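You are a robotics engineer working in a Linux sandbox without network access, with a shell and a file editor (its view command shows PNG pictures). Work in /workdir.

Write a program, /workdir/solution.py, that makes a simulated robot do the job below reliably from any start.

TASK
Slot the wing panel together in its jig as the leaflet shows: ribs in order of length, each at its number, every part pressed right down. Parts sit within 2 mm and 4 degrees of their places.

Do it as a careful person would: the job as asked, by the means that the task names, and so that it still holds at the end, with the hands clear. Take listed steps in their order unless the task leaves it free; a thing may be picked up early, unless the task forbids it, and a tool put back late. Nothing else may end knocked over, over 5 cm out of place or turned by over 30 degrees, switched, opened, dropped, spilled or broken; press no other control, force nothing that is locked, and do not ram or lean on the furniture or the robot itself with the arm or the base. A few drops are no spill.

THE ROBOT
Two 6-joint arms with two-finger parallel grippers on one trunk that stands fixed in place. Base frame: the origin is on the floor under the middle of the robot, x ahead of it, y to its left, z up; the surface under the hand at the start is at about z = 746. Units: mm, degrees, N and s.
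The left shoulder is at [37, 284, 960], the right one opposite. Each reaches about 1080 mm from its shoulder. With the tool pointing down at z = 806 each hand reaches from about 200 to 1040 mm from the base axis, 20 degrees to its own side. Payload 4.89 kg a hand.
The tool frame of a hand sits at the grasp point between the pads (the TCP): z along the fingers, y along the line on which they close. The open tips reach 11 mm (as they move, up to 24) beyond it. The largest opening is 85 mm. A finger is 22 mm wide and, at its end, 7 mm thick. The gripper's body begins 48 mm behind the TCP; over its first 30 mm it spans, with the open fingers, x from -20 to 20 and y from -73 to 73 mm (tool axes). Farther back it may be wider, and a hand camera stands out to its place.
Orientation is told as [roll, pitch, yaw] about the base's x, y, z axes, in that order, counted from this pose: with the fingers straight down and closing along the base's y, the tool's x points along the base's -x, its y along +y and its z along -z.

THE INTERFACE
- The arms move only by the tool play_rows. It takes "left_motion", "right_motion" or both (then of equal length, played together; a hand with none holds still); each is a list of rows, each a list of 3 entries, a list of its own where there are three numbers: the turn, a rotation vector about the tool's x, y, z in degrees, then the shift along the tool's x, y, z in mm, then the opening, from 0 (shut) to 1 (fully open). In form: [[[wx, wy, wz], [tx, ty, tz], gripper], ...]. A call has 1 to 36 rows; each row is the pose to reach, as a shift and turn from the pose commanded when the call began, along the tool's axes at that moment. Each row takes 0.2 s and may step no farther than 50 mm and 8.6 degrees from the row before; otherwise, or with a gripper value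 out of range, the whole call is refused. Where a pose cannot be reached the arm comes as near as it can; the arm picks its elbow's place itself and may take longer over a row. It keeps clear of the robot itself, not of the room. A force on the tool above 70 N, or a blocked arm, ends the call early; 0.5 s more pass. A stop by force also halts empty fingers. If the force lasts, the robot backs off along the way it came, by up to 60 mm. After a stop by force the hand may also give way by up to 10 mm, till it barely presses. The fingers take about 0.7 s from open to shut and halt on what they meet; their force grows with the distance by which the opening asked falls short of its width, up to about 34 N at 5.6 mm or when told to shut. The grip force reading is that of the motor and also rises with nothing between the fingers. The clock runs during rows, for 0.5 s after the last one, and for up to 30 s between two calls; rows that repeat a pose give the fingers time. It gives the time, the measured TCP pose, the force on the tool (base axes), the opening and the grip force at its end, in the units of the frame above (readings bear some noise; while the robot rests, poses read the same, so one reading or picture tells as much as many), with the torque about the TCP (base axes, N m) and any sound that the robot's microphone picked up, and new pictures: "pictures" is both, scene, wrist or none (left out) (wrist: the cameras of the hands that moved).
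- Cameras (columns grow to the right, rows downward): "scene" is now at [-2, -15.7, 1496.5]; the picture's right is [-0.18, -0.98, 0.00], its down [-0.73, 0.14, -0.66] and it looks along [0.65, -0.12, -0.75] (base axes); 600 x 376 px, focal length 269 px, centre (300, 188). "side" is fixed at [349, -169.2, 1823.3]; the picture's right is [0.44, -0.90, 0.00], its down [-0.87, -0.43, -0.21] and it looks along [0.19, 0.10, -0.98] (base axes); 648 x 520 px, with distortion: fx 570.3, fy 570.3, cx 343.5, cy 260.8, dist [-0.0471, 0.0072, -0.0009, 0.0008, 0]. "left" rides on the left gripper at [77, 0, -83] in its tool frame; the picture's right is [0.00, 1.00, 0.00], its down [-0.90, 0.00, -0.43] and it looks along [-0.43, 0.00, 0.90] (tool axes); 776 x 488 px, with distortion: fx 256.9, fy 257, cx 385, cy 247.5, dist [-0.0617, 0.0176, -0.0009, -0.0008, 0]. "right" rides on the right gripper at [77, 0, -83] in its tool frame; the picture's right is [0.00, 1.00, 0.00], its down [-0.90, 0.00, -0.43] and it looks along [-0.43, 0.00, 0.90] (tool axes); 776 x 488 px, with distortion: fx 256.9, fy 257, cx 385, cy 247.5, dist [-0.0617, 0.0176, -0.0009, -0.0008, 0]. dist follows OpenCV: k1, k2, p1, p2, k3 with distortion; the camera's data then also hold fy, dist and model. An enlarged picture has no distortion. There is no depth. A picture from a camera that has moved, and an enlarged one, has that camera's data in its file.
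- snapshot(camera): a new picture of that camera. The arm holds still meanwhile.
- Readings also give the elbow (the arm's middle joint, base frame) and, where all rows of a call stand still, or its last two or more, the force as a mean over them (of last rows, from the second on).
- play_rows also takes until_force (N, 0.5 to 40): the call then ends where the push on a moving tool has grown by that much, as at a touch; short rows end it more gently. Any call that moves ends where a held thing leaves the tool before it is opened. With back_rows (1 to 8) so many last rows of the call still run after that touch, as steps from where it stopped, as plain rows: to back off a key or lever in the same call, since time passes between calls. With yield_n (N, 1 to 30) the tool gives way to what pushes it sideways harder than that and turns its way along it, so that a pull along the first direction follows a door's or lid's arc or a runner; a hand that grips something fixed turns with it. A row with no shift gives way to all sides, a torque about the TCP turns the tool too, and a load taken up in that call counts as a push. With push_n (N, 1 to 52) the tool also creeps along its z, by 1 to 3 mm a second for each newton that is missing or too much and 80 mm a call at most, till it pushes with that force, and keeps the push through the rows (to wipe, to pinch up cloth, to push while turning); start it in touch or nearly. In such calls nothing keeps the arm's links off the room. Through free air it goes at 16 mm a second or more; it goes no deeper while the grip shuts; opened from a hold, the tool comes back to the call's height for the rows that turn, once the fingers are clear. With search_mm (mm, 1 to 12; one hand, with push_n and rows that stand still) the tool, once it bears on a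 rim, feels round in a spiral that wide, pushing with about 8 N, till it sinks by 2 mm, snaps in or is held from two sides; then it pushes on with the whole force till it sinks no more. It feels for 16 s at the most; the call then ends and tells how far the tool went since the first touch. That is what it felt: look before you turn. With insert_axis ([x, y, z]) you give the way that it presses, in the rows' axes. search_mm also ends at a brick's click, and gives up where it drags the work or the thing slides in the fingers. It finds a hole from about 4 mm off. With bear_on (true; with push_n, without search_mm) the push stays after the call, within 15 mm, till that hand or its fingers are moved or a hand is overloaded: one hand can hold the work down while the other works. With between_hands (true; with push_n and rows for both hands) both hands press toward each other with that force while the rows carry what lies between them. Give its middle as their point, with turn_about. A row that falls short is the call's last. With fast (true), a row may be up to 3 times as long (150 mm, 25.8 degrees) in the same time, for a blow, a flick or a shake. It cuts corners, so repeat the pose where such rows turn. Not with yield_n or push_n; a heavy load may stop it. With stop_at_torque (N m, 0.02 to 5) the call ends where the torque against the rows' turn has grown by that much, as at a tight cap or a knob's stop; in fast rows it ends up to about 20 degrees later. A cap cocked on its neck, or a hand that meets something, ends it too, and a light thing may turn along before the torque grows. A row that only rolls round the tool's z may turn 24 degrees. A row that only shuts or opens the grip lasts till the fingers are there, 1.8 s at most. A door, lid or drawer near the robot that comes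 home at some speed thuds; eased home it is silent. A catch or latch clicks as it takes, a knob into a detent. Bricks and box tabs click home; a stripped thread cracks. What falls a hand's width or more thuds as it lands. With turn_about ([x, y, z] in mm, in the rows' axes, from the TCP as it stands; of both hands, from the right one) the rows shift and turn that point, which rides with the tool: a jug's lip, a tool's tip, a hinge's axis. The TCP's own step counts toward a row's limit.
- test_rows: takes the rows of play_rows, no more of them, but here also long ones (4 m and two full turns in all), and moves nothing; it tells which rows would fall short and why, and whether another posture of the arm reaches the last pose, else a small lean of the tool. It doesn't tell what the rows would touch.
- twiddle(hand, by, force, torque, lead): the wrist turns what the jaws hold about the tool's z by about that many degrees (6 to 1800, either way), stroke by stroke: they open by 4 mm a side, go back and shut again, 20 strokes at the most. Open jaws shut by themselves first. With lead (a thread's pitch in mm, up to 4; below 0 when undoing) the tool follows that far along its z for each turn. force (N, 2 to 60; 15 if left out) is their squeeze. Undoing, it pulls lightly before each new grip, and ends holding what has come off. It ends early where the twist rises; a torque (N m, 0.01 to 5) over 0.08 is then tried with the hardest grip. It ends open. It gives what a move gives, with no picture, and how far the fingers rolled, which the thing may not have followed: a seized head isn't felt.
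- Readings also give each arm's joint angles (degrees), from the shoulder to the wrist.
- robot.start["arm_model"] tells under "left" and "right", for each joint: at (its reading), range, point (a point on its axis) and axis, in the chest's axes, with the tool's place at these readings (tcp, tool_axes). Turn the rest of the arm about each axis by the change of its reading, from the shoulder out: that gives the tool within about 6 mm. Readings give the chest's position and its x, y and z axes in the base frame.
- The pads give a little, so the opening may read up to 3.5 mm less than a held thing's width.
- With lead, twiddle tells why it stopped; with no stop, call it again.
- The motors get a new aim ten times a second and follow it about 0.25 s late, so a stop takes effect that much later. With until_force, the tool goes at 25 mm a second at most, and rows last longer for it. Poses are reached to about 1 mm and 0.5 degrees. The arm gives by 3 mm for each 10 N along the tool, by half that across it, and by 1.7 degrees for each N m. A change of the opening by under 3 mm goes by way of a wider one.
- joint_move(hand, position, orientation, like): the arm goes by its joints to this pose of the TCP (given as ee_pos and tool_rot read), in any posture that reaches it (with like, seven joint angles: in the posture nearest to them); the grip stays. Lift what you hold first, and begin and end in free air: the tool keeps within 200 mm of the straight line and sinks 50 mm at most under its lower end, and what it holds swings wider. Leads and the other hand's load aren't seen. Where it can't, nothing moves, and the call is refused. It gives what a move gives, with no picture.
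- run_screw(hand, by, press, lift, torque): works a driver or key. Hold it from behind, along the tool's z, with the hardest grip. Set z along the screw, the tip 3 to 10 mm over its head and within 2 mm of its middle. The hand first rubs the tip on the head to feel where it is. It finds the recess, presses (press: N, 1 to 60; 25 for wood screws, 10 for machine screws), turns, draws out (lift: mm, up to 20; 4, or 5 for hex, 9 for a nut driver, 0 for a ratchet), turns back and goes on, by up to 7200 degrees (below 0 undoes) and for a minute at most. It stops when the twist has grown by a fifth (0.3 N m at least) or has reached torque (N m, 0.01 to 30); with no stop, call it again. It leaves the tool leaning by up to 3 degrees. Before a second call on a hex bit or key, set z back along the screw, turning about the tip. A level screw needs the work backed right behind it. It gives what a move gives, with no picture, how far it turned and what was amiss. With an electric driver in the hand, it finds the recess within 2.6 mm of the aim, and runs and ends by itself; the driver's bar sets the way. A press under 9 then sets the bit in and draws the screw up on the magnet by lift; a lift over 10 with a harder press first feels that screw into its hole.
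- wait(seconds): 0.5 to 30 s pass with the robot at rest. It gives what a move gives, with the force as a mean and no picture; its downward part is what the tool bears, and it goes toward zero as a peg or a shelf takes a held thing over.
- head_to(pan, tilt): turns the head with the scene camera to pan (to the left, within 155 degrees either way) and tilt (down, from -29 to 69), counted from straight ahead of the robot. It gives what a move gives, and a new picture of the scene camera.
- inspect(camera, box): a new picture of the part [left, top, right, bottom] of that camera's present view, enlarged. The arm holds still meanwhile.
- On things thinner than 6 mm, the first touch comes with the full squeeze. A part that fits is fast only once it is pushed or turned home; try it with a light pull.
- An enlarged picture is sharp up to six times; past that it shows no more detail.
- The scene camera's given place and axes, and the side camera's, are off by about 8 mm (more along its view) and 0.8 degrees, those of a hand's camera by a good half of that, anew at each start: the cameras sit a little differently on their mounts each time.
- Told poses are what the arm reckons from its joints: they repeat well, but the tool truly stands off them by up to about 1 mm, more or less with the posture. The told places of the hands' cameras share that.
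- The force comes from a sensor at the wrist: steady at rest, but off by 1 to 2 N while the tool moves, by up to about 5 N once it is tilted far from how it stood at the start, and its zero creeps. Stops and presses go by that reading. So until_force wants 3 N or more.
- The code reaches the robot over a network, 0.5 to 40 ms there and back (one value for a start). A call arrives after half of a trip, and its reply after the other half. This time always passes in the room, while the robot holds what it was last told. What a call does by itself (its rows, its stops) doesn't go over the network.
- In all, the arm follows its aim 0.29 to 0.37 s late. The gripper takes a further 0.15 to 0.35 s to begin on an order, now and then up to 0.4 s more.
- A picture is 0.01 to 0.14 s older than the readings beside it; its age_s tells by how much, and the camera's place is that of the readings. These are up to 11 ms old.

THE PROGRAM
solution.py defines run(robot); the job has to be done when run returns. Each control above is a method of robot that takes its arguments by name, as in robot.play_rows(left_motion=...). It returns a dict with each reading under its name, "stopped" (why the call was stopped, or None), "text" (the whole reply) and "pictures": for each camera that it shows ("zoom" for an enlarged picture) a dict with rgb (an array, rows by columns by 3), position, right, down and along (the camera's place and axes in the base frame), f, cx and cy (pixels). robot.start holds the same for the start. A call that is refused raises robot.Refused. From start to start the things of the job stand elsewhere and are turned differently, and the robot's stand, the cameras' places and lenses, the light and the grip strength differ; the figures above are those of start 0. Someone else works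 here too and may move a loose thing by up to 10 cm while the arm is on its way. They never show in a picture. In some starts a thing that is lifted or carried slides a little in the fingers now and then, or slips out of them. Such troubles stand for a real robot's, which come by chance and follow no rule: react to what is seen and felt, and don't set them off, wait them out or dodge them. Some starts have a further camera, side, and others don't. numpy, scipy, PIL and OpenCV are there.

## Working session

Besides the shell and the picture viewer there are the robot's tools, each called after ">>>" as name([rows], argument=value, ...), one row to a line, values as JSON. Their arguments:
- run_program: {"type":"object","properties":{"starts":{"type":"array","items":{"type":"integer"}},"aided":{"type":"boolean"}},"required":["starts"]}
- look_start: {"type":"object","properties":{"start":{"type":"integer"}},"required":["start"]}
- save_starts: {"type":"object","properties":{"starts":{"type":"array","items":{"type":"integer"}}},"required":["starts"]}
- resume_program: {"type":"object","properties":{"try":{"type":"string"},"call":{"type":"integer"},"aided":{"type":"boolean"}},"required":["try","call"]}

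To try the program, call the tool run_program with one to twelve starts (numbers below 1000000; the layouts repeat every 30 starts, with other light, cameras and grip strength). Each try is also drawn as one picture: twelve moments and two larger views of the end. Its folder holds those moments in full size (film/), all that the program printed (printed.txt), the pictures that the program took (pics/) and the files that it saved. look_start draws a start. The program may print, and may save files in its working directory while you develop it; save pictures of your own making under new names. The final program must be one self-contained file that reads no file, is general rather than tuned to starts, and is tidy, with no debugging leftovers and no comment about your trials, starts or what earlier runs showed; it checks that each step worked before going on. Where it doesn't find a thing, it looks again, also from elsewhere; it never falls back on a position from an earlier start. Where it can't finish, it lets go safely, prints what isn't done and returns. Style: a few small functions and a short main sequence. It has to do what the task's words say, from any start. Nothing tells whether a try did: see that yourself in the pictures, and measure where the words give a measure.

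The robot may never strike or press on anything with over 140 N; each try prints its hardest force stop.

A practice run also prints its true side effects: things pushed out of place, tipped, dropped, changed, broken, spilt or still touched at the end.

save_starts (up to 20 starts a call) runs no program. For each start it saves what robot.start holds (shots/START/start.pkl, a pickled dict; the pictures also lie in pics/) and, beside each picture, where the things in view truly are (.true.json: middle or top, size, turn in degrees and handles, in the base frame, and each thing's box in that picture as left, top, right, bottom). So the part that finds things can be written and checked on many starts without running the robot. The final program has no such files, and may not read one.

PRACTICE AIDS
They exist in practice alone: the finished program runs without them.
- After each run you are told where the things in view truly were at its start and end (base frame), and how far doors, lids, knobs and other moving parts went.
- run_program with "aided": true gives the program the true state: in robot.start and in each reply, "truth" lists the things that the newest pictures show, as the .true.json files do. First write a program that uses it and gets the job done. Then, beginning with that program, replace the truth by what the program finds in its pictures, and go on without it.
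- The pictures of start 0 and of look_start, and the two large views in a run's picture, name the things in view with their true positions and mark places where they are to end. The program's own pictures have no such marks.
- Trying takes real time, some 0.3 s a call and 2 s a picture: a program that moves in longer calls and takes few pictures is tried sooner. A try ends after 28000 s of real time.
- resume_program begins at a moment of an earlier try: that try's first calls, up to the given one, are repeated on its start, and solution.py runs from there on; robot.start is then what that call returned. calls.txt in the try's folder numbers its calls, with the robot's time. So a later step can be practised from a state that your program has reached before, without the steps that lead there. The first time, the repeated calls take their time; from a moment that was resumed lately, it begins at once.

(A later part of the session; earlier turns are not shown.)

View /workdir/dev/m46.png

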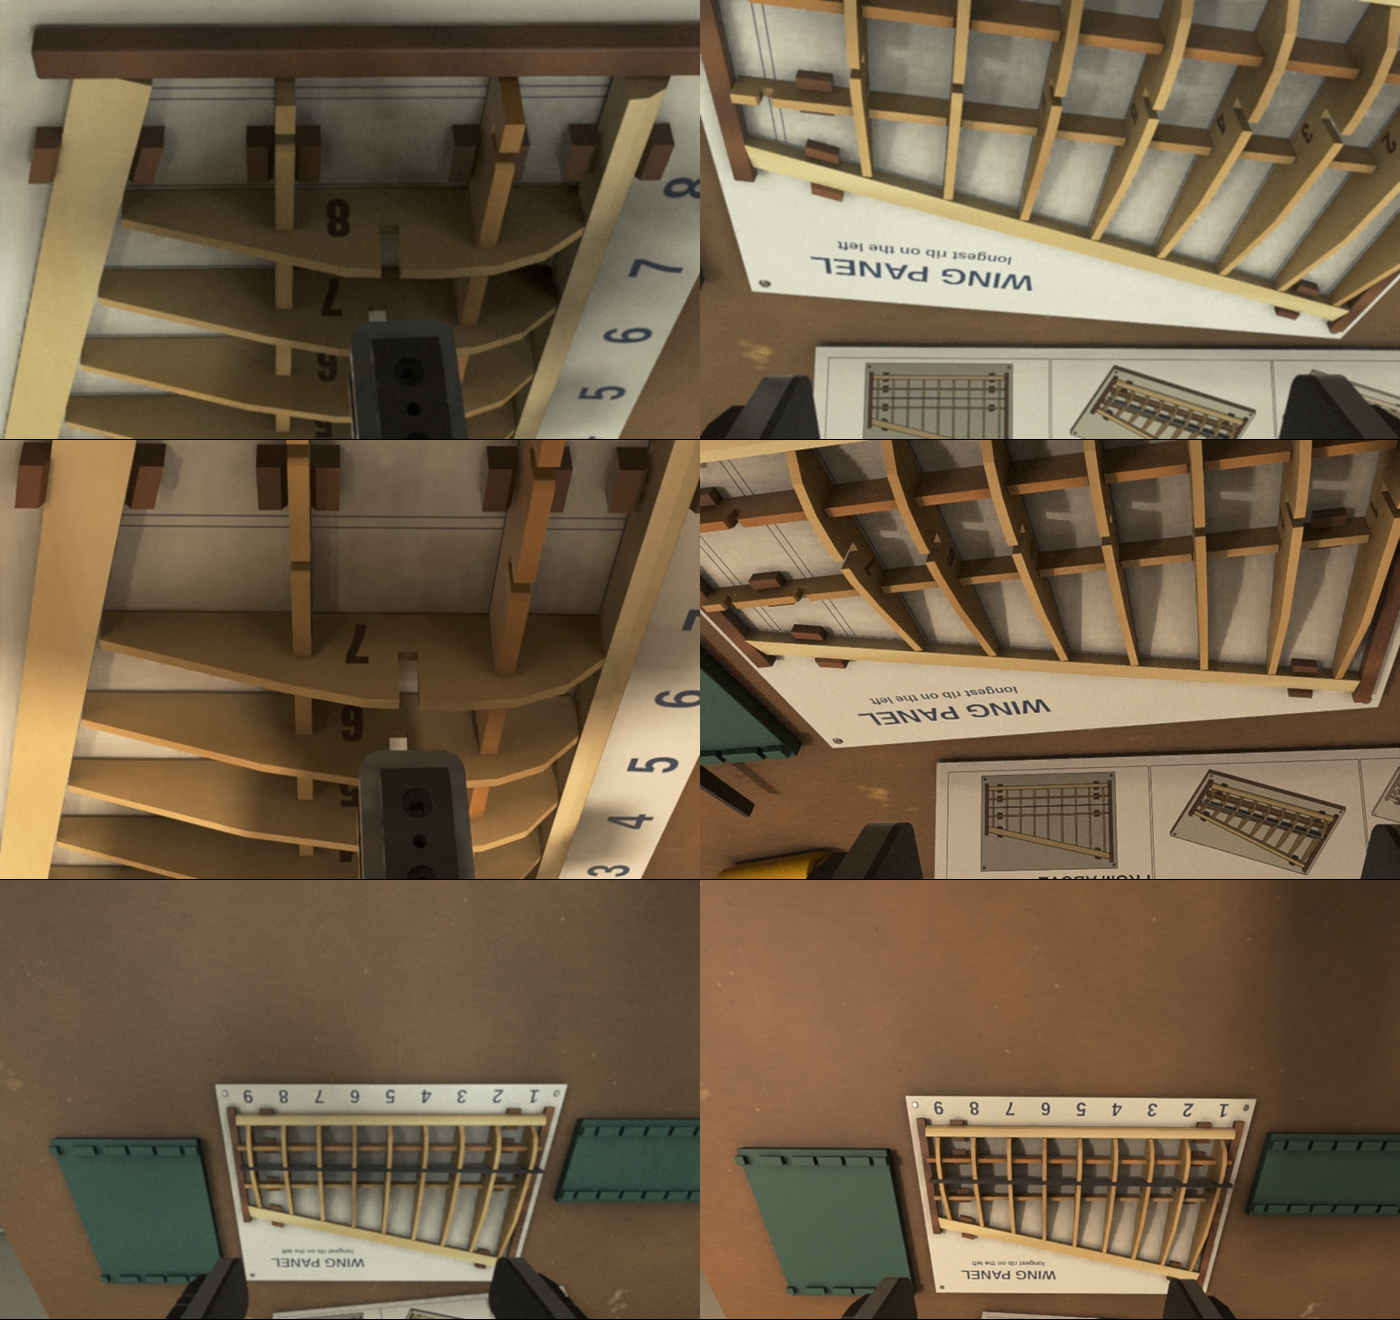

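>>> run_program(starts=[335,367,398,430,461,495,526,557,592,623,656,688], aided=false)

```text
start 335: the program ran to its end; ended at 650 s after 340 calls; force stops 0; side effects: none; picture: runs/047_start335/film.png
truly, at the start (base frame, mm): wing rib middle [659.0, 463.0, 766.0], turned -90.0 degrees; wing rib middle [641.0, 436.0, 764.0], turned -90.0 degrees; wing rib middle [672.0, 409.0, 767.0], turned -90.0 degrees; wing rib middle [650.0, 382.0, 765.0], turned -90.0 degrees; wing rib middle [636.0, 355.0, 763.0], turned -90.0 degrees; wing rib middle [663.0, 328.0, 766.0], turned -90.0 degrees; wing rib middle [645.0, 301.0, 764.0], turned -90.0 degrees; wing rib middle [668.0, 274.0, 767.0], turned -90.0 degrees; wing rib middle [654.0, 247.0, 765.0], turned -90.0 degrees; main spar middle [710.0, -212.0, 761.0], turned 0.0 degrees; rear spar middle [710.0, -243.0, 758.0], turned 0.0 degrees; top spar middle [710.0, -274.0, 762.0], turned 0.0 degrees; leading edge strip middle [710.0, -307.0, 758.0], turned 0.0 degrees; trailing edge strip middle [710.0, -346.0, 756.0], turned 0.0 degrees; yellow video plug middle [729.0, 545.0, 746.0], turned -90.0 degrees; yellow video lead middle [636.0, 569.0, 743.0]
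truly, at the end (base frame, mm): wing rib middle [662.0, 58.0, 765.0], turned -90.0 degrees; wing rib middle [645.0, -94.0, 764.0], turned -90.0 degrees; wing rib middle [676.0, 172.0, 767.0], turned -90.0 degrees; wing rib middle [654.0, -18.0, 765.0], turned -90.0 degrees; wing rib middle [640.0, -132.0, 763.0], turned -90.0 degrees; wing rib middle [667.0, 96.0, 766.0], turned -90.0 degrees; wing rib middle [649.0, -56.0, 764.0], turned -90.0 degrees; wing rib middle [671.0, 134.0, 767.0], turned -90.0 degrees; wing rib middle [658.0, 20.0, 765.0], turned -90.0 degrees; main spar middle [614.0, 20.0, 761.0], turned 90.0 degrees; rear spar middle [660.0, 20.0, 758.0], turned -90.0 degrees; top spar middle [636.0, 20.0, 773.0], turned -90.0 degrees; leading edge strip middle [585.0, 19.0, 758.0], turned -90.0 degrees; trailing edge strip middle [734.0, 19.0, 756.0], turned -103.0 degrees; yellow video lead middle [636.0, 569.0, 743.0]; red power lead middle [608.0, 725.0, 742.0]
The wing panel is together.

start 367: the program ran to its end; ended at 622 s after 340 calls; force stops 0; side effects: none; picture: runs/047_start367/film.png
truly, at the start (base frame, mm): wing rib middle [709.0, 363.0, 766.0], turned -90.0 degrees; wing rib middle [691.0, 336.0, 764.0], turned -90.0 degrees; wing rib middle [722.0, 309.0, 767.0], turned -90.0 degrees; wing rib middle [700.0, 282.0, 765.0], turned -90.0 degrees; wing rib middle [686.0, 255.0, 763.0], turned -90.0 degrees; wing rib middle [713.0, 228.0, 766.0], turned -90.0 degrees; wing rib middle [695.0, 201.0, 764.0], turned -90.0 degrees; wing rib middle [718.0, 174.0, 767.0], turned -90.0 degrees; wing rib middle [704.0, 147.0, 765.0], turned -90.0 degrees; main spar middle [760.0, -312.0, 761.0], turned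 0.0 degrees; rear spar middle [760.0, -343.0, 758.0], turned 0.0 degrees; top spar middle [760.0, -374.0, 762.0], turned 0.0 degrees; leading edge strip middle [760.0, -407.0, 758.0], turned 0.0 degrees; trailing edge strip middle [760.0, -446.0, 756.0], turned 0.0 degrees; yellow video lead middle [686.0, 469.0, 743.0]; yellow video plug middle [779.0, 445.0, 746.0], turned -90.0 degrees
truly, at the end (base frame, mm): wing rib middle [713.0, -42.0, 765.0], turned -90.0 degrees; wing rib middle [695.0, -194.0, 764.0], turned -90.0 degrees; wing rib middle [726.0, 72.0, 767.0], turned -90.0 degrees; wing rib middle [704.0, -118.0, 765.0], turned -90.0 degrees; wing rib middle [690.0, -233.0, 763.0], turned -90.0 degrees; wing rib middle [717.0, -4.0, 766.0], turned -90.0 degrees; wing rib middle [699.0, -156.0, 764.0], turned -90.0 degrees; wing rib middle [722.0, 34.0, 767.0], turned -90.0 degrees; wing rib middle [708.0, -80.0, 765.0], turned -90.0 degrees; main spar middle [664.0, -80.0, 761.0], turned -90.0 degrees; rear spar middle [710.0, -80.0, 758.0], turned 90.0 degrees; top spar middle [687.0, -80.0, 773.0], turned -90.0 degrees; leading edge strip middle [635.0, -80.0, 758.0], turned -90.0 degrees; trailing edge strip middle [784.0, -81.0, 756.0], turned -103.0 degrees; red power lead middle [658.0, 625.0, 742.0]; yellow video lead middle [686.0, 469.0, 743.0]
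The wing panel is together.

start 398: the program ran to its end; ended at 987 s after 478 calls; force stops 0; side effects: none; picture: runs/047_start398/film.png
truly, at the start (base frame, mm): wing rib middle [609.0, 413.0, 766.0], turned -90.0 degrees; wing rib middle [591.0, 386.0, 764.0], turned -90.0 degrees; wing rib middle [622.0, 359.0, 767.0], turned -90.0 degrees; wing rib middle [600.0, 332.0, 765.0], turned -90.0 degrees; wing rib middle [586.0, 305.0, 763.0], turned -90.0 degrees; wing rib middle [613.0, 278.0, 766.0], turned -90.0 degrees; wing rib middle [595.0, 251.0, 764.0], turned -90.0 degrees; wing rib middle [618.0, 224.0, 767.0], turned -90.0 degrees; wing rib middle [604.0, 197.0, 765.0], turned -90.0 degrees; main spar middle [660.0, -262.0, 761.0], turned 0.0 degrees; rear spar middle [601.0, -470.0, 746.0], turned 177.0 degrees; top spar middle [660.0, -324.0, 762.0], turned 0.0 degrees; leading edge strip middle [660.0, -357.0, 758.0], turned 0.0 degrees; trailing edge strip middle [660.0, -396.0, 756.0], turned 0.0 degrees; yellow video lead middle [586.0, 519.0, 743.0]; yellow video plug middle [679.0, 495.0, 746.0], turned -90.0 degrees
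truly, at the end (base frame, mm): wing rib middle [612.0, 8.0, 765.0], turned -90.0 degrees; wing rib middle [594.0, -144.0, 764.0], turned -90.0 degrees; wing rib middle [626.0, 122.0, 767.0], turned -90.0 degrees; wing rib middle [604.0, -68.0, 765.0], turned -90.0 degrees; wing rib middle [590.0, -182.0, 763.0], turned -90.0 degrees; wing rib middle [617.0, 46.0, 766.0], turned -90.0 degrees; wing rib middle [599.0, -106.0, 764.0], turned -90.0 degrees; wing rib middle [621.0, 84.0, 767.0], turned -90.0 degrees; wing rib middle [608.0, -30.0, 765.0], turned -90.0 degrees; main spar middle [564.0, -30.0, 761.0], turned -90.0 degrees; rear spar middle [610.0, -30.0, 758.0], turned -90.0 degrees; top spar middle [586.0, -29.0, 773.0], turned -90.0 degrees; leading edge strip middle [535.0, -30.0, 758.0], turned -90.0 degrees; trailing edge strip middle [684.0, -30.0, 756.0], turned -103.0 degrees; yellow video lead middle [586.0, 519.0, 743.0]; red power lead middle [558.0, 675.0, 742.0]
Looking again: the rib 7 slipped out of the fingers
Looking again: the leading edge is no longer where it was
Looking again: the leading edge has to be taken anew
Looking again: the rib 8 is not down in its place
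The wing panel is together.

start 430: the program ran to its end; ended at 685 s after 358 calls; force stops 0; side effects: none; picture: runs/047_start430/film.png
truly, at the start (base frame, mm): wing rib middle [609.0, 413.0, 766.0], turned -90.0 degrees; wing rib middle [591.0, 386.0, 764.0], turned -90.0 degrees; wing rib middle [622.0, 359.0, 767.0], turned -90.0 degrees; wing rib middle [600.0, 332.0, 765.0], turned -90.0 degrees; wing rib middle [586.0, 305.0, 763.0], turned -90.0 degrees; wing rib middle [613.0, 278.0, 766.0], turned -90.0 degrees; wing rib middle [595.0, 251.0, 764.0], turned -90.0 degrees; wing rib middle [618.0, 224.0, 767.0], turned -90.0 degrees; wing rib middle [604.0, 197.0, 765.0], turned -90.0 degrees; main spar middle [660.0, -262.0, 761.0], turned 0.0 degrees; rear spar middle [593.0, -50.0, 758.0], turned 12.0 degrees; top spar middle [640.0, -324.0, 762.0], turned 0.0 degrees; leading edge strip middle [660.0, -357.0, 758.0], turned 0.0 degrees; trailing edge strip middle [660.0, -396.0, 756.0], turned 0.0 degrees; yellow video lead middle [586.0, 519.0, 743.0]; yellow video plug middle [679.0, 495.0, 746.0], turned -90.0 degrees
truly, at the end (base frame, mm): wing rib middle [612.0, 8.0, 765.0], turned -90.0 degrees; wing rib middle [594.0, -144.0, 764.0], turned -90.0 degrees; wing rib middle [625.0, 122.0, 767.0], turned -90.0 degrees; wing rib middle [603.0, -68.0, 765.0], turned -90.0 degrees; wing rib middle [589.0, -182.0, 763.0], turned -90.0 degrees; wing rib middle [616.0, 46.0, 766.0], turned -90.0 degrees; wing rib middle [598.0, -106.0, 764.0], turned -90.0 degrees; wing rib middle [621.0, 84.0, 767.0], turned -90.0 degrees; wing rib middle [607.0, -30.0, 765.0], turned -90.0 degrees; main spar middle [564.0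, -30.0, 761.0], turned -90.0 degrees; rear spar middle [610.0, -30.0, 758.0], turned -90.0 degrees; top spar middle [585.0, -29.0, 773.0], turned -90.0 degrees; leading edge strip middle [535.0, -30.0, 758.0], turned -90.0 degrees; trailing edge strip middle [684.0, -30.0, 756.0], turned -103.0 degrees; yellow video lead middle [586.0, 519.0, 743.0]; red power lead middle [558.0, 675.0, 742.0]
The wing panel is together.

start 461: the program ran to its end; ended at 659 s after 354 calls; force stops 0; side effects: none; picture: runs/047_start461/film.png
truly, at the start (base frame, mm): wing rib middle [609.0, 363.0, 766.0], turned -90.0 degrees; wing rib middle [591.0, 336.0, 764.0], turned -90.0 degrees; wing rib middle [622.0, 309.0, 767.0], turned -90.0 degrees; wing rib middle [600.0, 282.0, 765.0], turned -90.0 degrees; wing rib middle [586.0, 255.0, 763.0], turned -90.0 degrees; wing rib middle [613.0, 228.0, 766.0], turned -90.0 degrees; wing rib middle [595.0, 201.0, 764.0], turned -90.0 degrees; wing rib middle [618.0, 174.0, 767.0], turned -90.0 degrees; wing rib middle [604.0, 147.0, 765.0], turned -90.0 degrees; main spar middle [660.0, -312.0, 761.0], turned 0.0 degrees; rear spar middle [552.0, -151.0, 758.0], turned -22.0 degrees; top spar middle [660.0, -374.0, 762.0], turned 0.0 degrees; leading edge strip middle [660.0, -407.0, 758.0], turned 0.0 degrees; trailing edge strip middle [660.0, -446.0, 756.0], turned 0.0 degrees; yellow video plug middle [679.0, 445.0, 746.0], turned -90.0 degrees; yellow video plug middle [679.0, 495.0, 746.0], turned -90.0 degrees
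truly, at the end (base frame, mm): wing rib middle [613.0, -42.0, 765.0], turned -90.0 degrees; wing rib middle [595.0, -194.0, 764.0], turned -90.0 degrees; wing rib middle [626.0, 72.0, 767.0], turned -90.0 degrees; wing rib middle [604.0, -118.0, 765.0], turned -90.0 degrees; wing rib middle [590.0, -232.0, 763.0], turned -90.0 degrees; wing rib middle [617.0, -4.0, 766.0], turned -90.0 degrees; wing rib middle [599.0, -156.0, 764.0], turned -90.0 degrees; wing rib middle [622.0, 34.0, 767.0], turned -90.0 degrees; wing rib middle [608.0, -80.0, 765.0], turned -90.0 degrees; main spar middle [564.0, -80.0, 761.0], turned 90.0 degrees; rear spar middle [610.0, -80.0, 758.0], turned -90.0 degrees; top spar middle [587.0, -80.0, 773.0], turned -90.0 degrees; leading edge strip middle [535.0, -80.0, 758.0], turned -90.0 degrees; trailing edge strip middle [684.0, -81.0, 756.0], turned -103.0 degrees; yellow video lead middle [586.0, 469.0, 743.0]; red power lead middle [558.0, 625.0, 742.0]
The wing panel is together.

start 495: the program ran to its end; ended at 792 s after 414 calls; force stops 0; side effects: none; picture: runs/047_start495/film.png
truly, at the start (base frame, mm): wing rib middle [609.0, 363.0, 766.0], turned -90.0 degrees; wing rib middle [591.0, 336.0, 764.0], turned -90.0 degrees; wing rib middle [622.0, 309.0, 767.0], turned -90.0 degrees; wing rib middle [600.0, 282.0, 765.0], turned -90.0 degrees; wing rib middle [586.0, 255.0, 763.0], turned -90.0 degrees; wing rib middle [613.0, 228.0, 766.0], turned -90.0 degrees; wing rib middle [595.0, 201.0, 764.0], turned -90.0 degrees; wing rib middle [618.0, 174.0, 767.0], turned -90.0 degrees; wing rib middle [604.0, 147.0, 765.0], turned -90.0 degrees; main spar middle [660.0, -312.0, 761.0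], turned 0.0 degrees; rear spar middle [572.0, -101.0, 758.0], turned -135.0 degrees; top spar middle [660.0, -374.0, 762.0], turned 0.0 degrees; leading edge strip middle [729.0, -507.0, 746.0], turned -176.0 degrees; trailing edge strip middle [660.0, -446.0, 756.0], turned 0.0 degrees; yellow video lead middle [586.0, 469.0, 743.0]; yellow video plug middle [679.0, 445.0, 746.0], turned -90.0 degrees
truly, at the end (base frame, mm): wing rib middle [613.0, -42.0, 765.0], turned -90.0 degrees; wing rib middle [595.0, -194.0, 764.0], turned -90.0 degrees; wing rib middle [626.0, 72.0, 767.0], turned -90.0 degrees; wing rib middle [604.0, -118.0, 765.0], turned -90.0 degrees; wing rib middle [590.0, -232.0, 763.0], turned -90.0 degrees; wing rib middle [617.0, -4.0, 766.0], turned -90.0 degrees; wing rib middle [599.0, -156.0, 764.0], turned -90.0 degrees; wing rib middle [622.0, 34.0, 767.0], turned -90.0 degrees; wing rib middle [608.0, -80.0, 765.0], turned -90.0 degrees; main spar middle [564.0, -80.0, 761.0], turned -90.0 degrees; rear spar middle [610.0, -80.0, 758.0], turned 90.0 degrees; top spar middle [586.0, -80.0, 773.0], turned -90.0 degrees; leading edge strip middle [535.0, -80.0, 758.0], turned -90.0 degrees; trailing edge strip middle [684.0, -81.0, 756.0], turned -103.0 degrees; yellow video lead middle [586.0, 469.0, 743.0]; red power lead middle [558.0, 625.0, 742.0]
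Looking again: the rib 2 slipped out of the fingers
Looking again: the rib 4 slipped out of the fingers
The wing panel is together.

start 526: the program ran to its end; ended at 780 s after 387 calls; force stops 0; side effects: none; picture: runs/047_start526/film.png
truly, at the start (base frame, mm): wing rib middle [609.0, 463.0, 766.0], turned -90.0 degrees; wing rib middle [591.0, 436.0, 764.0], turned -90.0 degrees; wing rib middle [622.0, 409.0, 767.0], turned -90.0 degrees; wing rib middle [600.0, 382.0, 765.0], turned -90.0 degrees; wing rib middle [586.0, 355.0, 763.0], turned -90.0 degrees; wing rib middle [613.0, 328.0, 766.0], turned -90.0 degrees; wing rib middle [595.0, 301.0, 764.0], turned -90.0 degrees; wing rib middle [618.0, 274.0, 767.0], turned -90.0 degrees; wing rib middle [604.0, 247.0, 765.0], turned -90.0 degrees; main spar middle [660.0, -212.0, 761.0], turned 0.0 degrees; rear spar middle [707.0, -177.0, 746.0], turned -1.0 degrees; top spar middle [660.0, -274.0, 762.0], turned 0.0 degrees; leading edge strip middle [660.0, -307.0, 758.0], turned 0.0 degrees; trailing edge strip middle [660.0, -346.0, 756.0], turned 0.0 degrees; leaflet middle [887.0, 66.0, 873.0], turned -83.0 degrees; yellow video plug middle [679.0, 545.0, 746.0], turned -90.0 degrees
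truly, at the end (base frame, mm): wing rib middle [613.0, 58.0, 765.0], turned -90.0 degrees; wing rib middle [595.0, -94.0, 764.0], turned -90.0 degrees; wing rib middle [626.0, 172.0, 767.0], turned -90.0 degrees; wing rib middle [604.0, -18.0, 765.0], turned -90.0 degrees; wing rib middle [590.0, -132.0, 763.0], turned -90.0 degrees; wing rib middle [617.0, 96.0, 766.0], turned -90.0 degrees; wing rib middle [599.0, -56.0, 764.0], turned -90.0 degrees; wing rib middle [622.0, 134.0, 767.0], turned -90.0 degrees; wing rib middle [608.0, 20.0, 765.0], turned -90.0 degrees; main spar middle [564.0, 20.0, 761.0], turned 90.0 degrees; rear spar middle [610.0, 20.0, 758.0], turned -90.0 degrees; top spar middle [587.0, 20.0, 773.0], turned -90.0 degrees; leading edge strip middle [535.0, 20.0, 758.0], turned -90.0 degrees; trailing edge strip middle [684.0, 20.0, 756.0], turned -103.0 degrees; yellow video lead middle [586.0, 569.0, 743.0]; yellow video plug middle [679.0, 545.0, 746.0], turned -90.0 degrees
Looking again: the trailing edge slipped out of the fingers
The wing panel is together.

start 557: the program ran to its end; ended at 686 s after 367 calls; force stops 0; side effects: none; picture: runs/047_start557/film.png
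truly, at the start (base frame, mm): wing rib middle [609.0, 363.0, 766.0], turned -90.0 degrees; wing rib middle [591.0, 336.0, 764.0], turned -90.0 degrees; wing rib middle [622.0, 309.0, 767.0], turned -90.0 degrees; wing rib middle [600.0, 282.0, 765.0], turned -90.0 degrees; wing rib middle [586.0, 255.0, 763.0], turned -90.0 degrees; wing rib middle [613.0, 228.0, 766.0], turned -90.0 degrees; wing rib middle [595.0, 201.0, 764.0], turned -90.0 degrees; wing rib middle [618.0, 174.0, 767.0], turned -90.0 degrees; wing rib middle [604.0, 147.0, 765.0], turned -90.0 degrees; main spar middle [660.0, -312.0, 761.0], turned 0.0 degrees; rear spar middle [576.0, -2.0, 758.0], turned -9.0 degrees; top spar middle [660.0, -374.0, 762.0], turned 0.0 degrees; leading edge strip middle [660.0, -407.0, 758.0], turned 0.0 degrees; trailing edge strip middle [660.0, -446.0, 756.0], turned 0.0 degrees; yellow video lead middle [586.0, 469.0, 743.0]; yellow video plug middle [679.0, 445.0, 746.0], turned -90.0 degrees
truly, at the end (base frame, mm): wing rib middle [613.0, -42.0, 765.0], turned -90.0 degrees; wing rib middle [595.0, -194.0, 764.0], turned -90.0 degrees; wing rib middle [626.0, 72.0, 767.0], turned -90.0 degrees; wing rib middle [604.0, -118.0, 765.0], turned -90.0 degrees; wing rib middle [590.0, -232.0, 763.0], turned -90.0 degrees; wing rib middle [617.0, -4.0, 766.0], turned -90.0 degrees; wing rib middle [599.0, -155.0, 764.0], turned -90.0 degrees; wing rib middle [622.0, 34.0, 767.0], turned -91.0 degrees; wing rib middle [608.0, -80.0, 765.0], turned -90.0 degrees; main spar middle [564.0, -80.0, 761.0], turned -90.0 degrees; rear spar middle [610.0, -80.0, 758.0], turned 90.0 degrees; top spar middle [586.0, -79.0, 773.0], turned -90.0 degrees; leading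 edge strip middle [535.0, -80.0, 758.0], turned -90.0 degrees; trailing edge strip middle [684.0, -80.0, 756.0], turned -103.0 degrees; yellow video lead middle [586.0, 469.0, 743.0]; red power lead middle [558.0, 625.0, 742.0]
Looking again: the rib 7 is not down in its place
The wing panel is together.

start 592: the program ran to its end; ended at 763 s after 395 calls; force stops 0; side effects: none; picture: runs/047_start592/film.png
truly, at the start (base frame, mm): wing rib middle [609.0, 413.0, 766.0], turned -90.0 degrees; wing rib middle [591.0, 386.0, 764.0], turned -90.0 degrees; wing rib middle [622.0, 359.0, 767.0], turned -90.0 degrees; wing rib middle [600.0, 332.0, 765.0], turned -90.0 degrees; wing rib middle [586.0, 305.0, 763.0], turned -90.0 degrees; wing rib middle [613.0, 278.0, 766.0], turned -90.0 degrees; wing rib middle [595.0, 251.0, 764.0], turned -90.0 degrees; wing rib middle [618.0, 224.0, 767.0], turned -90.0 degrees; wing rib middle [604.0, 197.0, 765.0], turned -90.0 degrees; main spar middle [660.0, -262.0, 761.0], turned 0.0 degrees; rear spar middle [598.0, -50.0, 758.0], turned 51.0 degrees; top spar middle [670.0, -324.0, 762.0], turned 0.0 degrees; leading edge strip middle [660.0, -357.0, 758.0], turned 0.0 degrees; trailing edge strip middle [660.0, -396.0, 756.0], turned 0.0 degrees; yellow video plug middle [679.0, 495.0, 746.0], turned -90.0 degrees; yellow video plug middle [679.0, 545.0, 746.0], turned -90.0 degrees
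truly, at the end (base frame, mm): wing rib middle [612.0, 8.0, 765.0], turned -90.0 degrees; wing rib middle [594.0, -144.0, 764.0], turned -90.0 degrees; wing rib middle [626.0, 122.0, 767.0], turned -90.0 degrees; wing rib middle [603.0, -68.0, 765.0], turned -90.0 degrees; wing rib middle [589.0, -182.0, 763.0], turned -90.0 degrees; wing rib middle [617.0, 46.0, 766.0], turned -90.0 degrees; wing rib middle [598.0, -106.0, 764.0], turned -90.0 degrees; wing rib middle [621.0, 84.0, 767.0], turned -90.0 degrees; wing rib middle [608.0, -30.0, 765.0], turned -90.0 degrees; main spar middle [564.0, -30.0, 761.0], turned 90.0 degrees; rear spar middle [610.0, -30.0, 758.0], turned -90.0 degrees; top spar middle [586.0, -30.0, 773.0], turned -90.0 degrees; leading edge strip middle [535.0, -30.0, 758.0], turned -90.0 degrees; trailing edge strip middle [684.0, -31.0, 756.0], turned -103.0 degrees; yellow video lead middle [586.0, 519.0, 743.0]; red power lead middle [558.0, 675.0, 742.0]
Looking again: the rib 7 slipped out of the fingers
The wing panel is together.

start 623: the program ran to its end; ended at 681 s after 364 calls; force stops 0; side effects: none; picture: runs/047_start623/film.png
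truly, at the start (base frame, mm): wing rib middle [659.0, 463.0, 766.0], turned -90.0 degrees; wing rib middle [641.0, 436.0, 764.0], turned -90.0 degrees; wing rib middle [672.0, 409.0, 767.0], turned -90.0 degrees; wing rib middle [650.0, 382.0, 765.0], turned -90.0 degrees; wing rib middle [636.0, 355.0, 763.0], turned -90.0 degrees; wing rib middle [683.0, 328.0, 766.0], turned -91.0 degrees; wing rib middle [645.0, 301.0, 764.0], turned -90.0 degrees; wing rib middle [668.0, 274.0, 767.0], turned -90.0 degrees; wing rib middle [654.0, 247.0, 765.0], turned -90.0 degrees; main spar middle [710.0, -212.0, 761.0], turned 0.0 degrees; rear spar middle [710.0, -243.0, 758.0], turned 0.0 degrees; top spar middle [710.0, -274.0, 762.0], turned 0.0 degrees; leading edge strip middle [710.0, -307.0, 758.0], turned 0.0 degrees; trailing edge strip middle [710.0, -346.0, 756.0], turned 0.0 degrees; yellow video lead middle [636.0, 569.0, 743.0]; yellow video plug middle [729.0, 545.0, 746.0], turned -90.0 degrees
truly, at the end (base frame, mm): wing rib middle [662.0, 58.0, 765.0], turned -90.0 degrees; wing rib middle [644.0, -94.0, 764.0], turned -90.0 degrees; wing rib middle [676.0, 172.0, 767.0], turned -90.0 degrees; wing rib middle [653.0, -18.0, 765.0], turned -90.0 degrees; wing rib middle [640.0, -132.0, 763.0], turned -90.0 degrees; wing rib middle [667.0, 96.0, 766.0], turned -90.0 degrees; wing rib middle [649.0, -56.0, 764.0], turned -90.0 degrees; wing rib middle [672.0, 134.0, 767.0], turned -90.0 degrees; wing rib middle [658.0, 20.0, 765.0], turned -90.0 degrees; main spar middle [614.0, 20.0, 761.0], turned 90.0 degrees; rear spar middle [660.0, 20.0, 758.0], turned 90.0 degrees; top spar middle [636.0, 20.0, 773.0], turned -90.0 degrees; leading edge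 strip middle [585.0, 20.0, 758.0], turned -90.0 degrees; trailing edge strip middle [734.0, 20.0, 756.0], turned -103.0 degrees; yellow video lead middle [636.0, 569.0, 743.0]; red power lead middle [608.0, 725.0, 742.0]
Looking again: the rib 6 slipped out of the fingers
The wing panel is together.

start 656: the program ran to its end; ended at 712 s after 388 calls; force stops 0; side effects: none; picture: runs/047_start656/film.png
truly, at the start (base frame, mm): wing rib middle [659.0, 413.0, 766.0], turned -90.0 degrees; wing rib middle [641.0, 386.0, 764.0], turned -90.0 degrees; wing rib middle [672.0, 359.0, 767.0], turned -90.0 degrees; wing rib middle [650.0, 332.0, 765.0], turned -90.0 degrees; wing rib middle [636.0, 305.0, 763.0], turned -90.0 degrees; wing rib middle [663.0, 278.0, 766.0], turned -90.0 degrees; wing rib middle [645.0, 251.0, 764.0], turned -90.0 degrees; wing rib middle [668.0, 224.0, 767.0], turned -90.0 degrees; wing rib middle [654.0, 197.0, 765.0], turned -90.0 degrees; main spar middle [710.0, -262.0, 761.0], turned 0.0 degrees; rear spar middle [677.0, -186.0, 758.0], turned -3.0 degrees; top spar middle [710.0, -324.0, 762.0], turned 0.0 degrees; leading edge strip middle [772.0, -471.0, 746.0], turned -5.0 degrees; trailing edge strip middle [710.0, -396.0, 756.0], turned 0.0 degrees; yellow video plug middle [729.0, 495.0, 746.0], turned -90.0 degrees; yellow video lead middle [636.0, 519.0, 743.0]
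truly, at the end (base frame, mm): wing rib middle [663.0, 8.0, 765.0], turned -90.0 degrees; wing rib middle [645.0, -144.0, 764.0], turned -90.0 degrees; wing rib middle [676.0, 122.0, 767.0], turned -90.0 degrees; wing rib middle [654.0, -68.0, 765.0], turned -90.0 degrees; wing rib middle [640.0, -182.0, 763.0], turned -90.0 degrees; wing rib middle [667.0, 46.0, 766.0], turned -90.0 degrees; wing rib middle [649.0, -106.0, 764.0], turned -90.0 degrees; wing rib middle [672.0, 84.0, 767.0], turned -90.0 degrees; wing rib middle [658.0, -30.0, 765.0], turned -90.0 degrees; main spar middle [614.0, -30.0, 761.0], turned 90.0 degrees; rear spar middle [660.0, -30.0, 758.0], turned 90.0 degrees; top spar middle [637.0, -30.0, 773.0], turned -90.0 degrees; leading edge strip middle [585.0, -30.0, 758.0], turned -90.0 degrees; trailing edge strip middle [734.0, -31.0, 756.0], turned -103.0 degrees; yellow video lead middle [636.0, 519.0, 743.0]; red power lead middle [608.0, 675.0, 742.0]
Looking again: the rib 9 slipped out of the fingers
The wing panel is together.

start 688: the program ran to its end; ended at 633 s after 352 calls; force stops 0; side effects: none; picture: runs/047_start688/film.png
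truly, at the start (base frame, mm): wing rib middle [659.0, 363.0, 766.0], turned -90.0 degrees; wing rib middle [641.0, 336.0, 764.0], turned -90.0 degrees; wing rib middle [672.0, 309.0, 767.0], turned -90.0 degrees; wing rib middle [650.0, 282.0, 765.0], turned -90.0 degrees; wing rib middle [636.0, 255.0, 763.0], turned -90.0 degrees; wing rib middle [663.0, 228.0, 766.0], turned -90.0 degrees; wing rib middle [645.0, 201.0, 764.0], turned -90.0 degrees; wing rib middle [668.0, 174.0, 767.0], turned -90.0 degrees; wing rib middle [654.0, 147.0, 765.0], turned -90.0 degrees; main spar middle [710.0, -312.0, 761.0], turned 0.0 degrees; rear spar middle [703.0, -90.0, 758.0], turned 33.0 degrees; top spar middle [710.0, -374.0, 762.0], turned 0.0 degrees; leading edge strip middle [710.0, -407.0, 758.0], turned 0.0 degrees; trailing edge strip middle [710.0, -446.0, 756.0], turned 0.0 degrees; yellow video plug middle [729.0, 445.0, 746.0], turned -90.0 degrees; yellow video plug middle [729.0, 495.0, 746.0], turned -90.0 degrees
truly, at the end (base frame, mm): wing rib middle [663.0, -42.0, 765.0], turned -90.0 degrees; wing rib middle [644.0, -194.0, 764.0], turned -91.0 degrees; wing rib middle [676.0, 72.0, 767.0], turned -90.0 degrees; wing rib middle [654.0, -118.0, 765.0], turned -90.0 degrees; wing rib middle [640.0, -232.0, 763.0], turned -90.0 degrees; wing rib middle [667.0, -4.0, 766.0], turned -90.0 degrees; wing rib middle [649.0, -156.0, 764.0], turned -90.0 degrees; wing rib middle [672.0, 34.0, 767.0], turned -90.0 degrees; wing rib middle [658.0, -80.0, 765.0], turned -90.0 degrees; main spar middle [614.0, -80.0, 761.0], turned 90.0 degrees; rear spar middle [660.0, -80.0, 758.0], turned -90.0 degrees; top spar middle [636.0, -80.0, 773.0], turned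 -90.0 degrees; leading edge strip middle [585.0, -80.0, 758.0], turned -90.0 degrees; trailing edge strip middle [734.0, -80.0, 756.0], turned -103.0 degrees; red power lead middle [608.0, 625.0, 742.0]; yellow video lead middle [636.0, 469.0, 743.0]
The wing panel is together.
```

```bash
cd /workdir && python - <<'E'
import numpy as np
order=[4,8,1,6,9,3,7,2,5]
R={335:((590,20),"662,58,765 645,-94,764 676,172,767 654,-18,765 640,-132,763 667,96,766 649,-56,764 671,134,767 658,20,765 614,20,761 660,20,758 636,20,773 585,19,758 734,19,756"),
367:((640,-80),"713,-42,765 695,-194,764 726,72,767 704,-118,765 690,-233,763 717,-4,766 699,-156,764 722,34,767 708,-80,765 664,-80,761 710,-80,758 687,-80,773 635,-80,758 784,-81,756"),
398:((540,-30),"612,8,765 594,-144,764 626,122,767 604,-68,765 590,-182,763 617,46,766 599,-106,764 621,84,767 608,-30,765 564,-30,761 610,-30,758 586,-29,773 535,-30,758 684,-30,756"),
430:((540,-30),"612,8,765 594,-144,764 625,122,767 603,-68,765 589,-182,763 616,46,766 598,-106,764 621,84,767 607,-30,765 564,-30,761 610,-30,758 585,-29,773 535,-30,758 684,-30,756"),
461:((540,-80),"613,-42,765 595,-194,764 626,72,767 604,-118,765 590,-232,763 617,-4,766 599,-156,764 622,34,767 608,-80,765 564,-80,761 610,-80,758 587,-80,773 535,-80,758 684,-81,756"),
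495:((540,-80),"613,-42,765 595,-194,764 626,72,767 604,-118,765 590,-232,763 617,-4,766 599,-156,764 622,34,767 608,-80,765 564,-80,761 610,-80,758 586,-80,773 535,-80,758 684,-81,756"),
526:((540,20),"613,58,765 595,-94,764 626,172,767 604,-18,765 590,-132,763 617,96,766 599,-56,764 622,134,767 608,20,765 564,20,761 610,20,758 587,20,773 535,20,758 684,20,756"),
557:((540,-80),"613,-42,765 595,-194,764 626,72,767 604,-118,765 590,-232,763 617,-4,766 599,-155,764 622,34,767 608,-80,765 564,-80,761 610,-80,758 586,-79,773 535,-80,758 684,-80,756"),
592:((540,-30),"612,8,765 594,-144,764 626,122,767 603,-68,765 589,-182,763 617,46,766 598,-106,764 621,84,767 608,-30,765 564,-30,761 610,-30,758 586,-30,773 535,-30,758 684,-31,756"),
623:((590,20),"662,58,765 644,-94,764 676,172,767 653,-18,765 640,-132,763 667,96,766 649,-56,764 672,134,767 658,20,765 614,20,761 660,20,758 636,20,773 585,20,758 734,20,756"),
656:((590,-30),"663,8,765 645,-144,764 676,122,767 654,-68,765 640,-182,763 667,46,766 649,-106,764 672,84,767 658,-30,765 614,-30,761 660,-30,758 637,-30,773 585,-30,758 734,-31,756"),
688:((590,-80),"663,-42,765 644,-194,764 676,72,767 654,-118,765 640,-232,763 667,-4,766 649,-156,764 672,34,767 658,-80,765 614,-80,761 660,-80,758 636,-80,773 585,-80,758 734,-80,756")}
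for s,((ox,oy),t) in R.items():
    got=np.array([[float(v) for v in p.split(',')] for p in t.split()])
    want=[(ox+.6+(180-9*k)/2,oy+152-38*(k-1),752+(31-k)/2) for k in order]
    want+=[(ox+24,oy,761),(ox+70,oy,758.5),(ox+46,oy,773),(ox-5,oy,758),(ox+144.2,oy,756.2)]
    e=got-np.array(want)
    print(s,'worst 3D miss %.1f'%np.linalg.norm(e,axis=1).max(),'highest %.1f'%e[:,2].max())
E
ls runs/047_start398/pics/*.png | xargs -n1 basename | tr '\n' ' ' | sed 's/_zoom.png//g'
```

```text
335 worst 3D miss 1.0 highest 0.5
367 worst 3D miss 1.0 highest 0.5
398 worst 3D miss 1.0 highest 0.5
430 worst 3D miss 1.4 highest 0.5
461 worst 3D miss 1.0 highest 0.5
495 worst 3D miss 1.0 highest 0.5
526 worst 3D miss 1.0 highest 0.5
557 worst 3D miss 1.0 highest 0.5
592 worst 3D miss 1.1 highest 0.5
623 worst 3D miss 0.8 highest 0.5
656 worst 3D miss 1.0 highest 0.5
688 worst 3D miss 0.8 highest 0.5
000_left.png 000_right.png 000_scene.png 000_side.png 001_right.png 002 004 007 009 012 015_left.png 016 018 021 023 026 030 033 035 037 040 042 044 047 049 057 058 067 071 073 081 082 091 095 097 104 105 110 111 125 129 131 138 139 148 151 153 160 161 171 174 176 183 184 190 194 196 202 203 210 213 215 222 223 232 235 237 244 245 255 258 260 267 268 277 281 283 289 292 294 296 299 301 303 306 308 311 314 316 318 320 322 324 326 328 330 334 336 338 340 350 352 354 356 358 360 362 366 369 371 373 380 381 389 392 394 396 403 404 414 415 422 426 428 434 435 441 443 446 448 450 453 455 457 460 462 464 467 469 476 477 484 487 489 496 497 503 506 508 510 512 514 516 518 521 523 
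```

View /workdir/runs/047_start398/film.png

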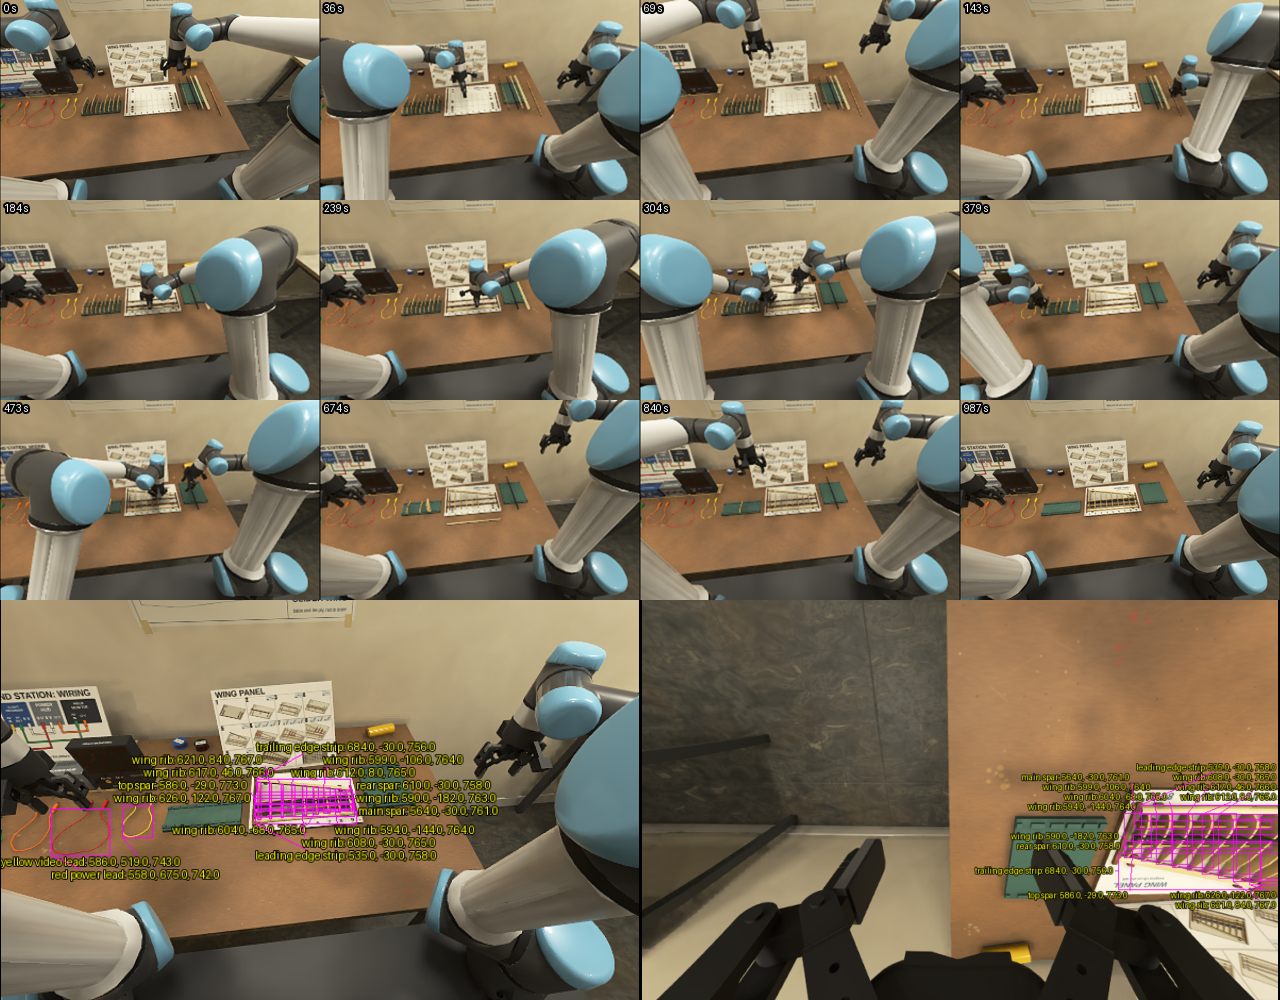

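```bash
cd /workdir && python - <<'E'
from PIL import Image, ImageDraw
ns=['091','125','148','171','277','289','311','314','316','318','330','334']
M=Image.new('RGB',(1800,1500))
for i,n in enumerate(ns):
    im=Image.open(f'runs/047_start398/pics/{n}_zoom.png').convert('RGB'); im.thumbnail((600,375)); ImageDraw.Draw(im).text((5,5),n,fill='red'); M.paste(im,((i%3)*600,(i//3)*375))
M.save('dev/m47.png')
E
```

```text
(no output)
```

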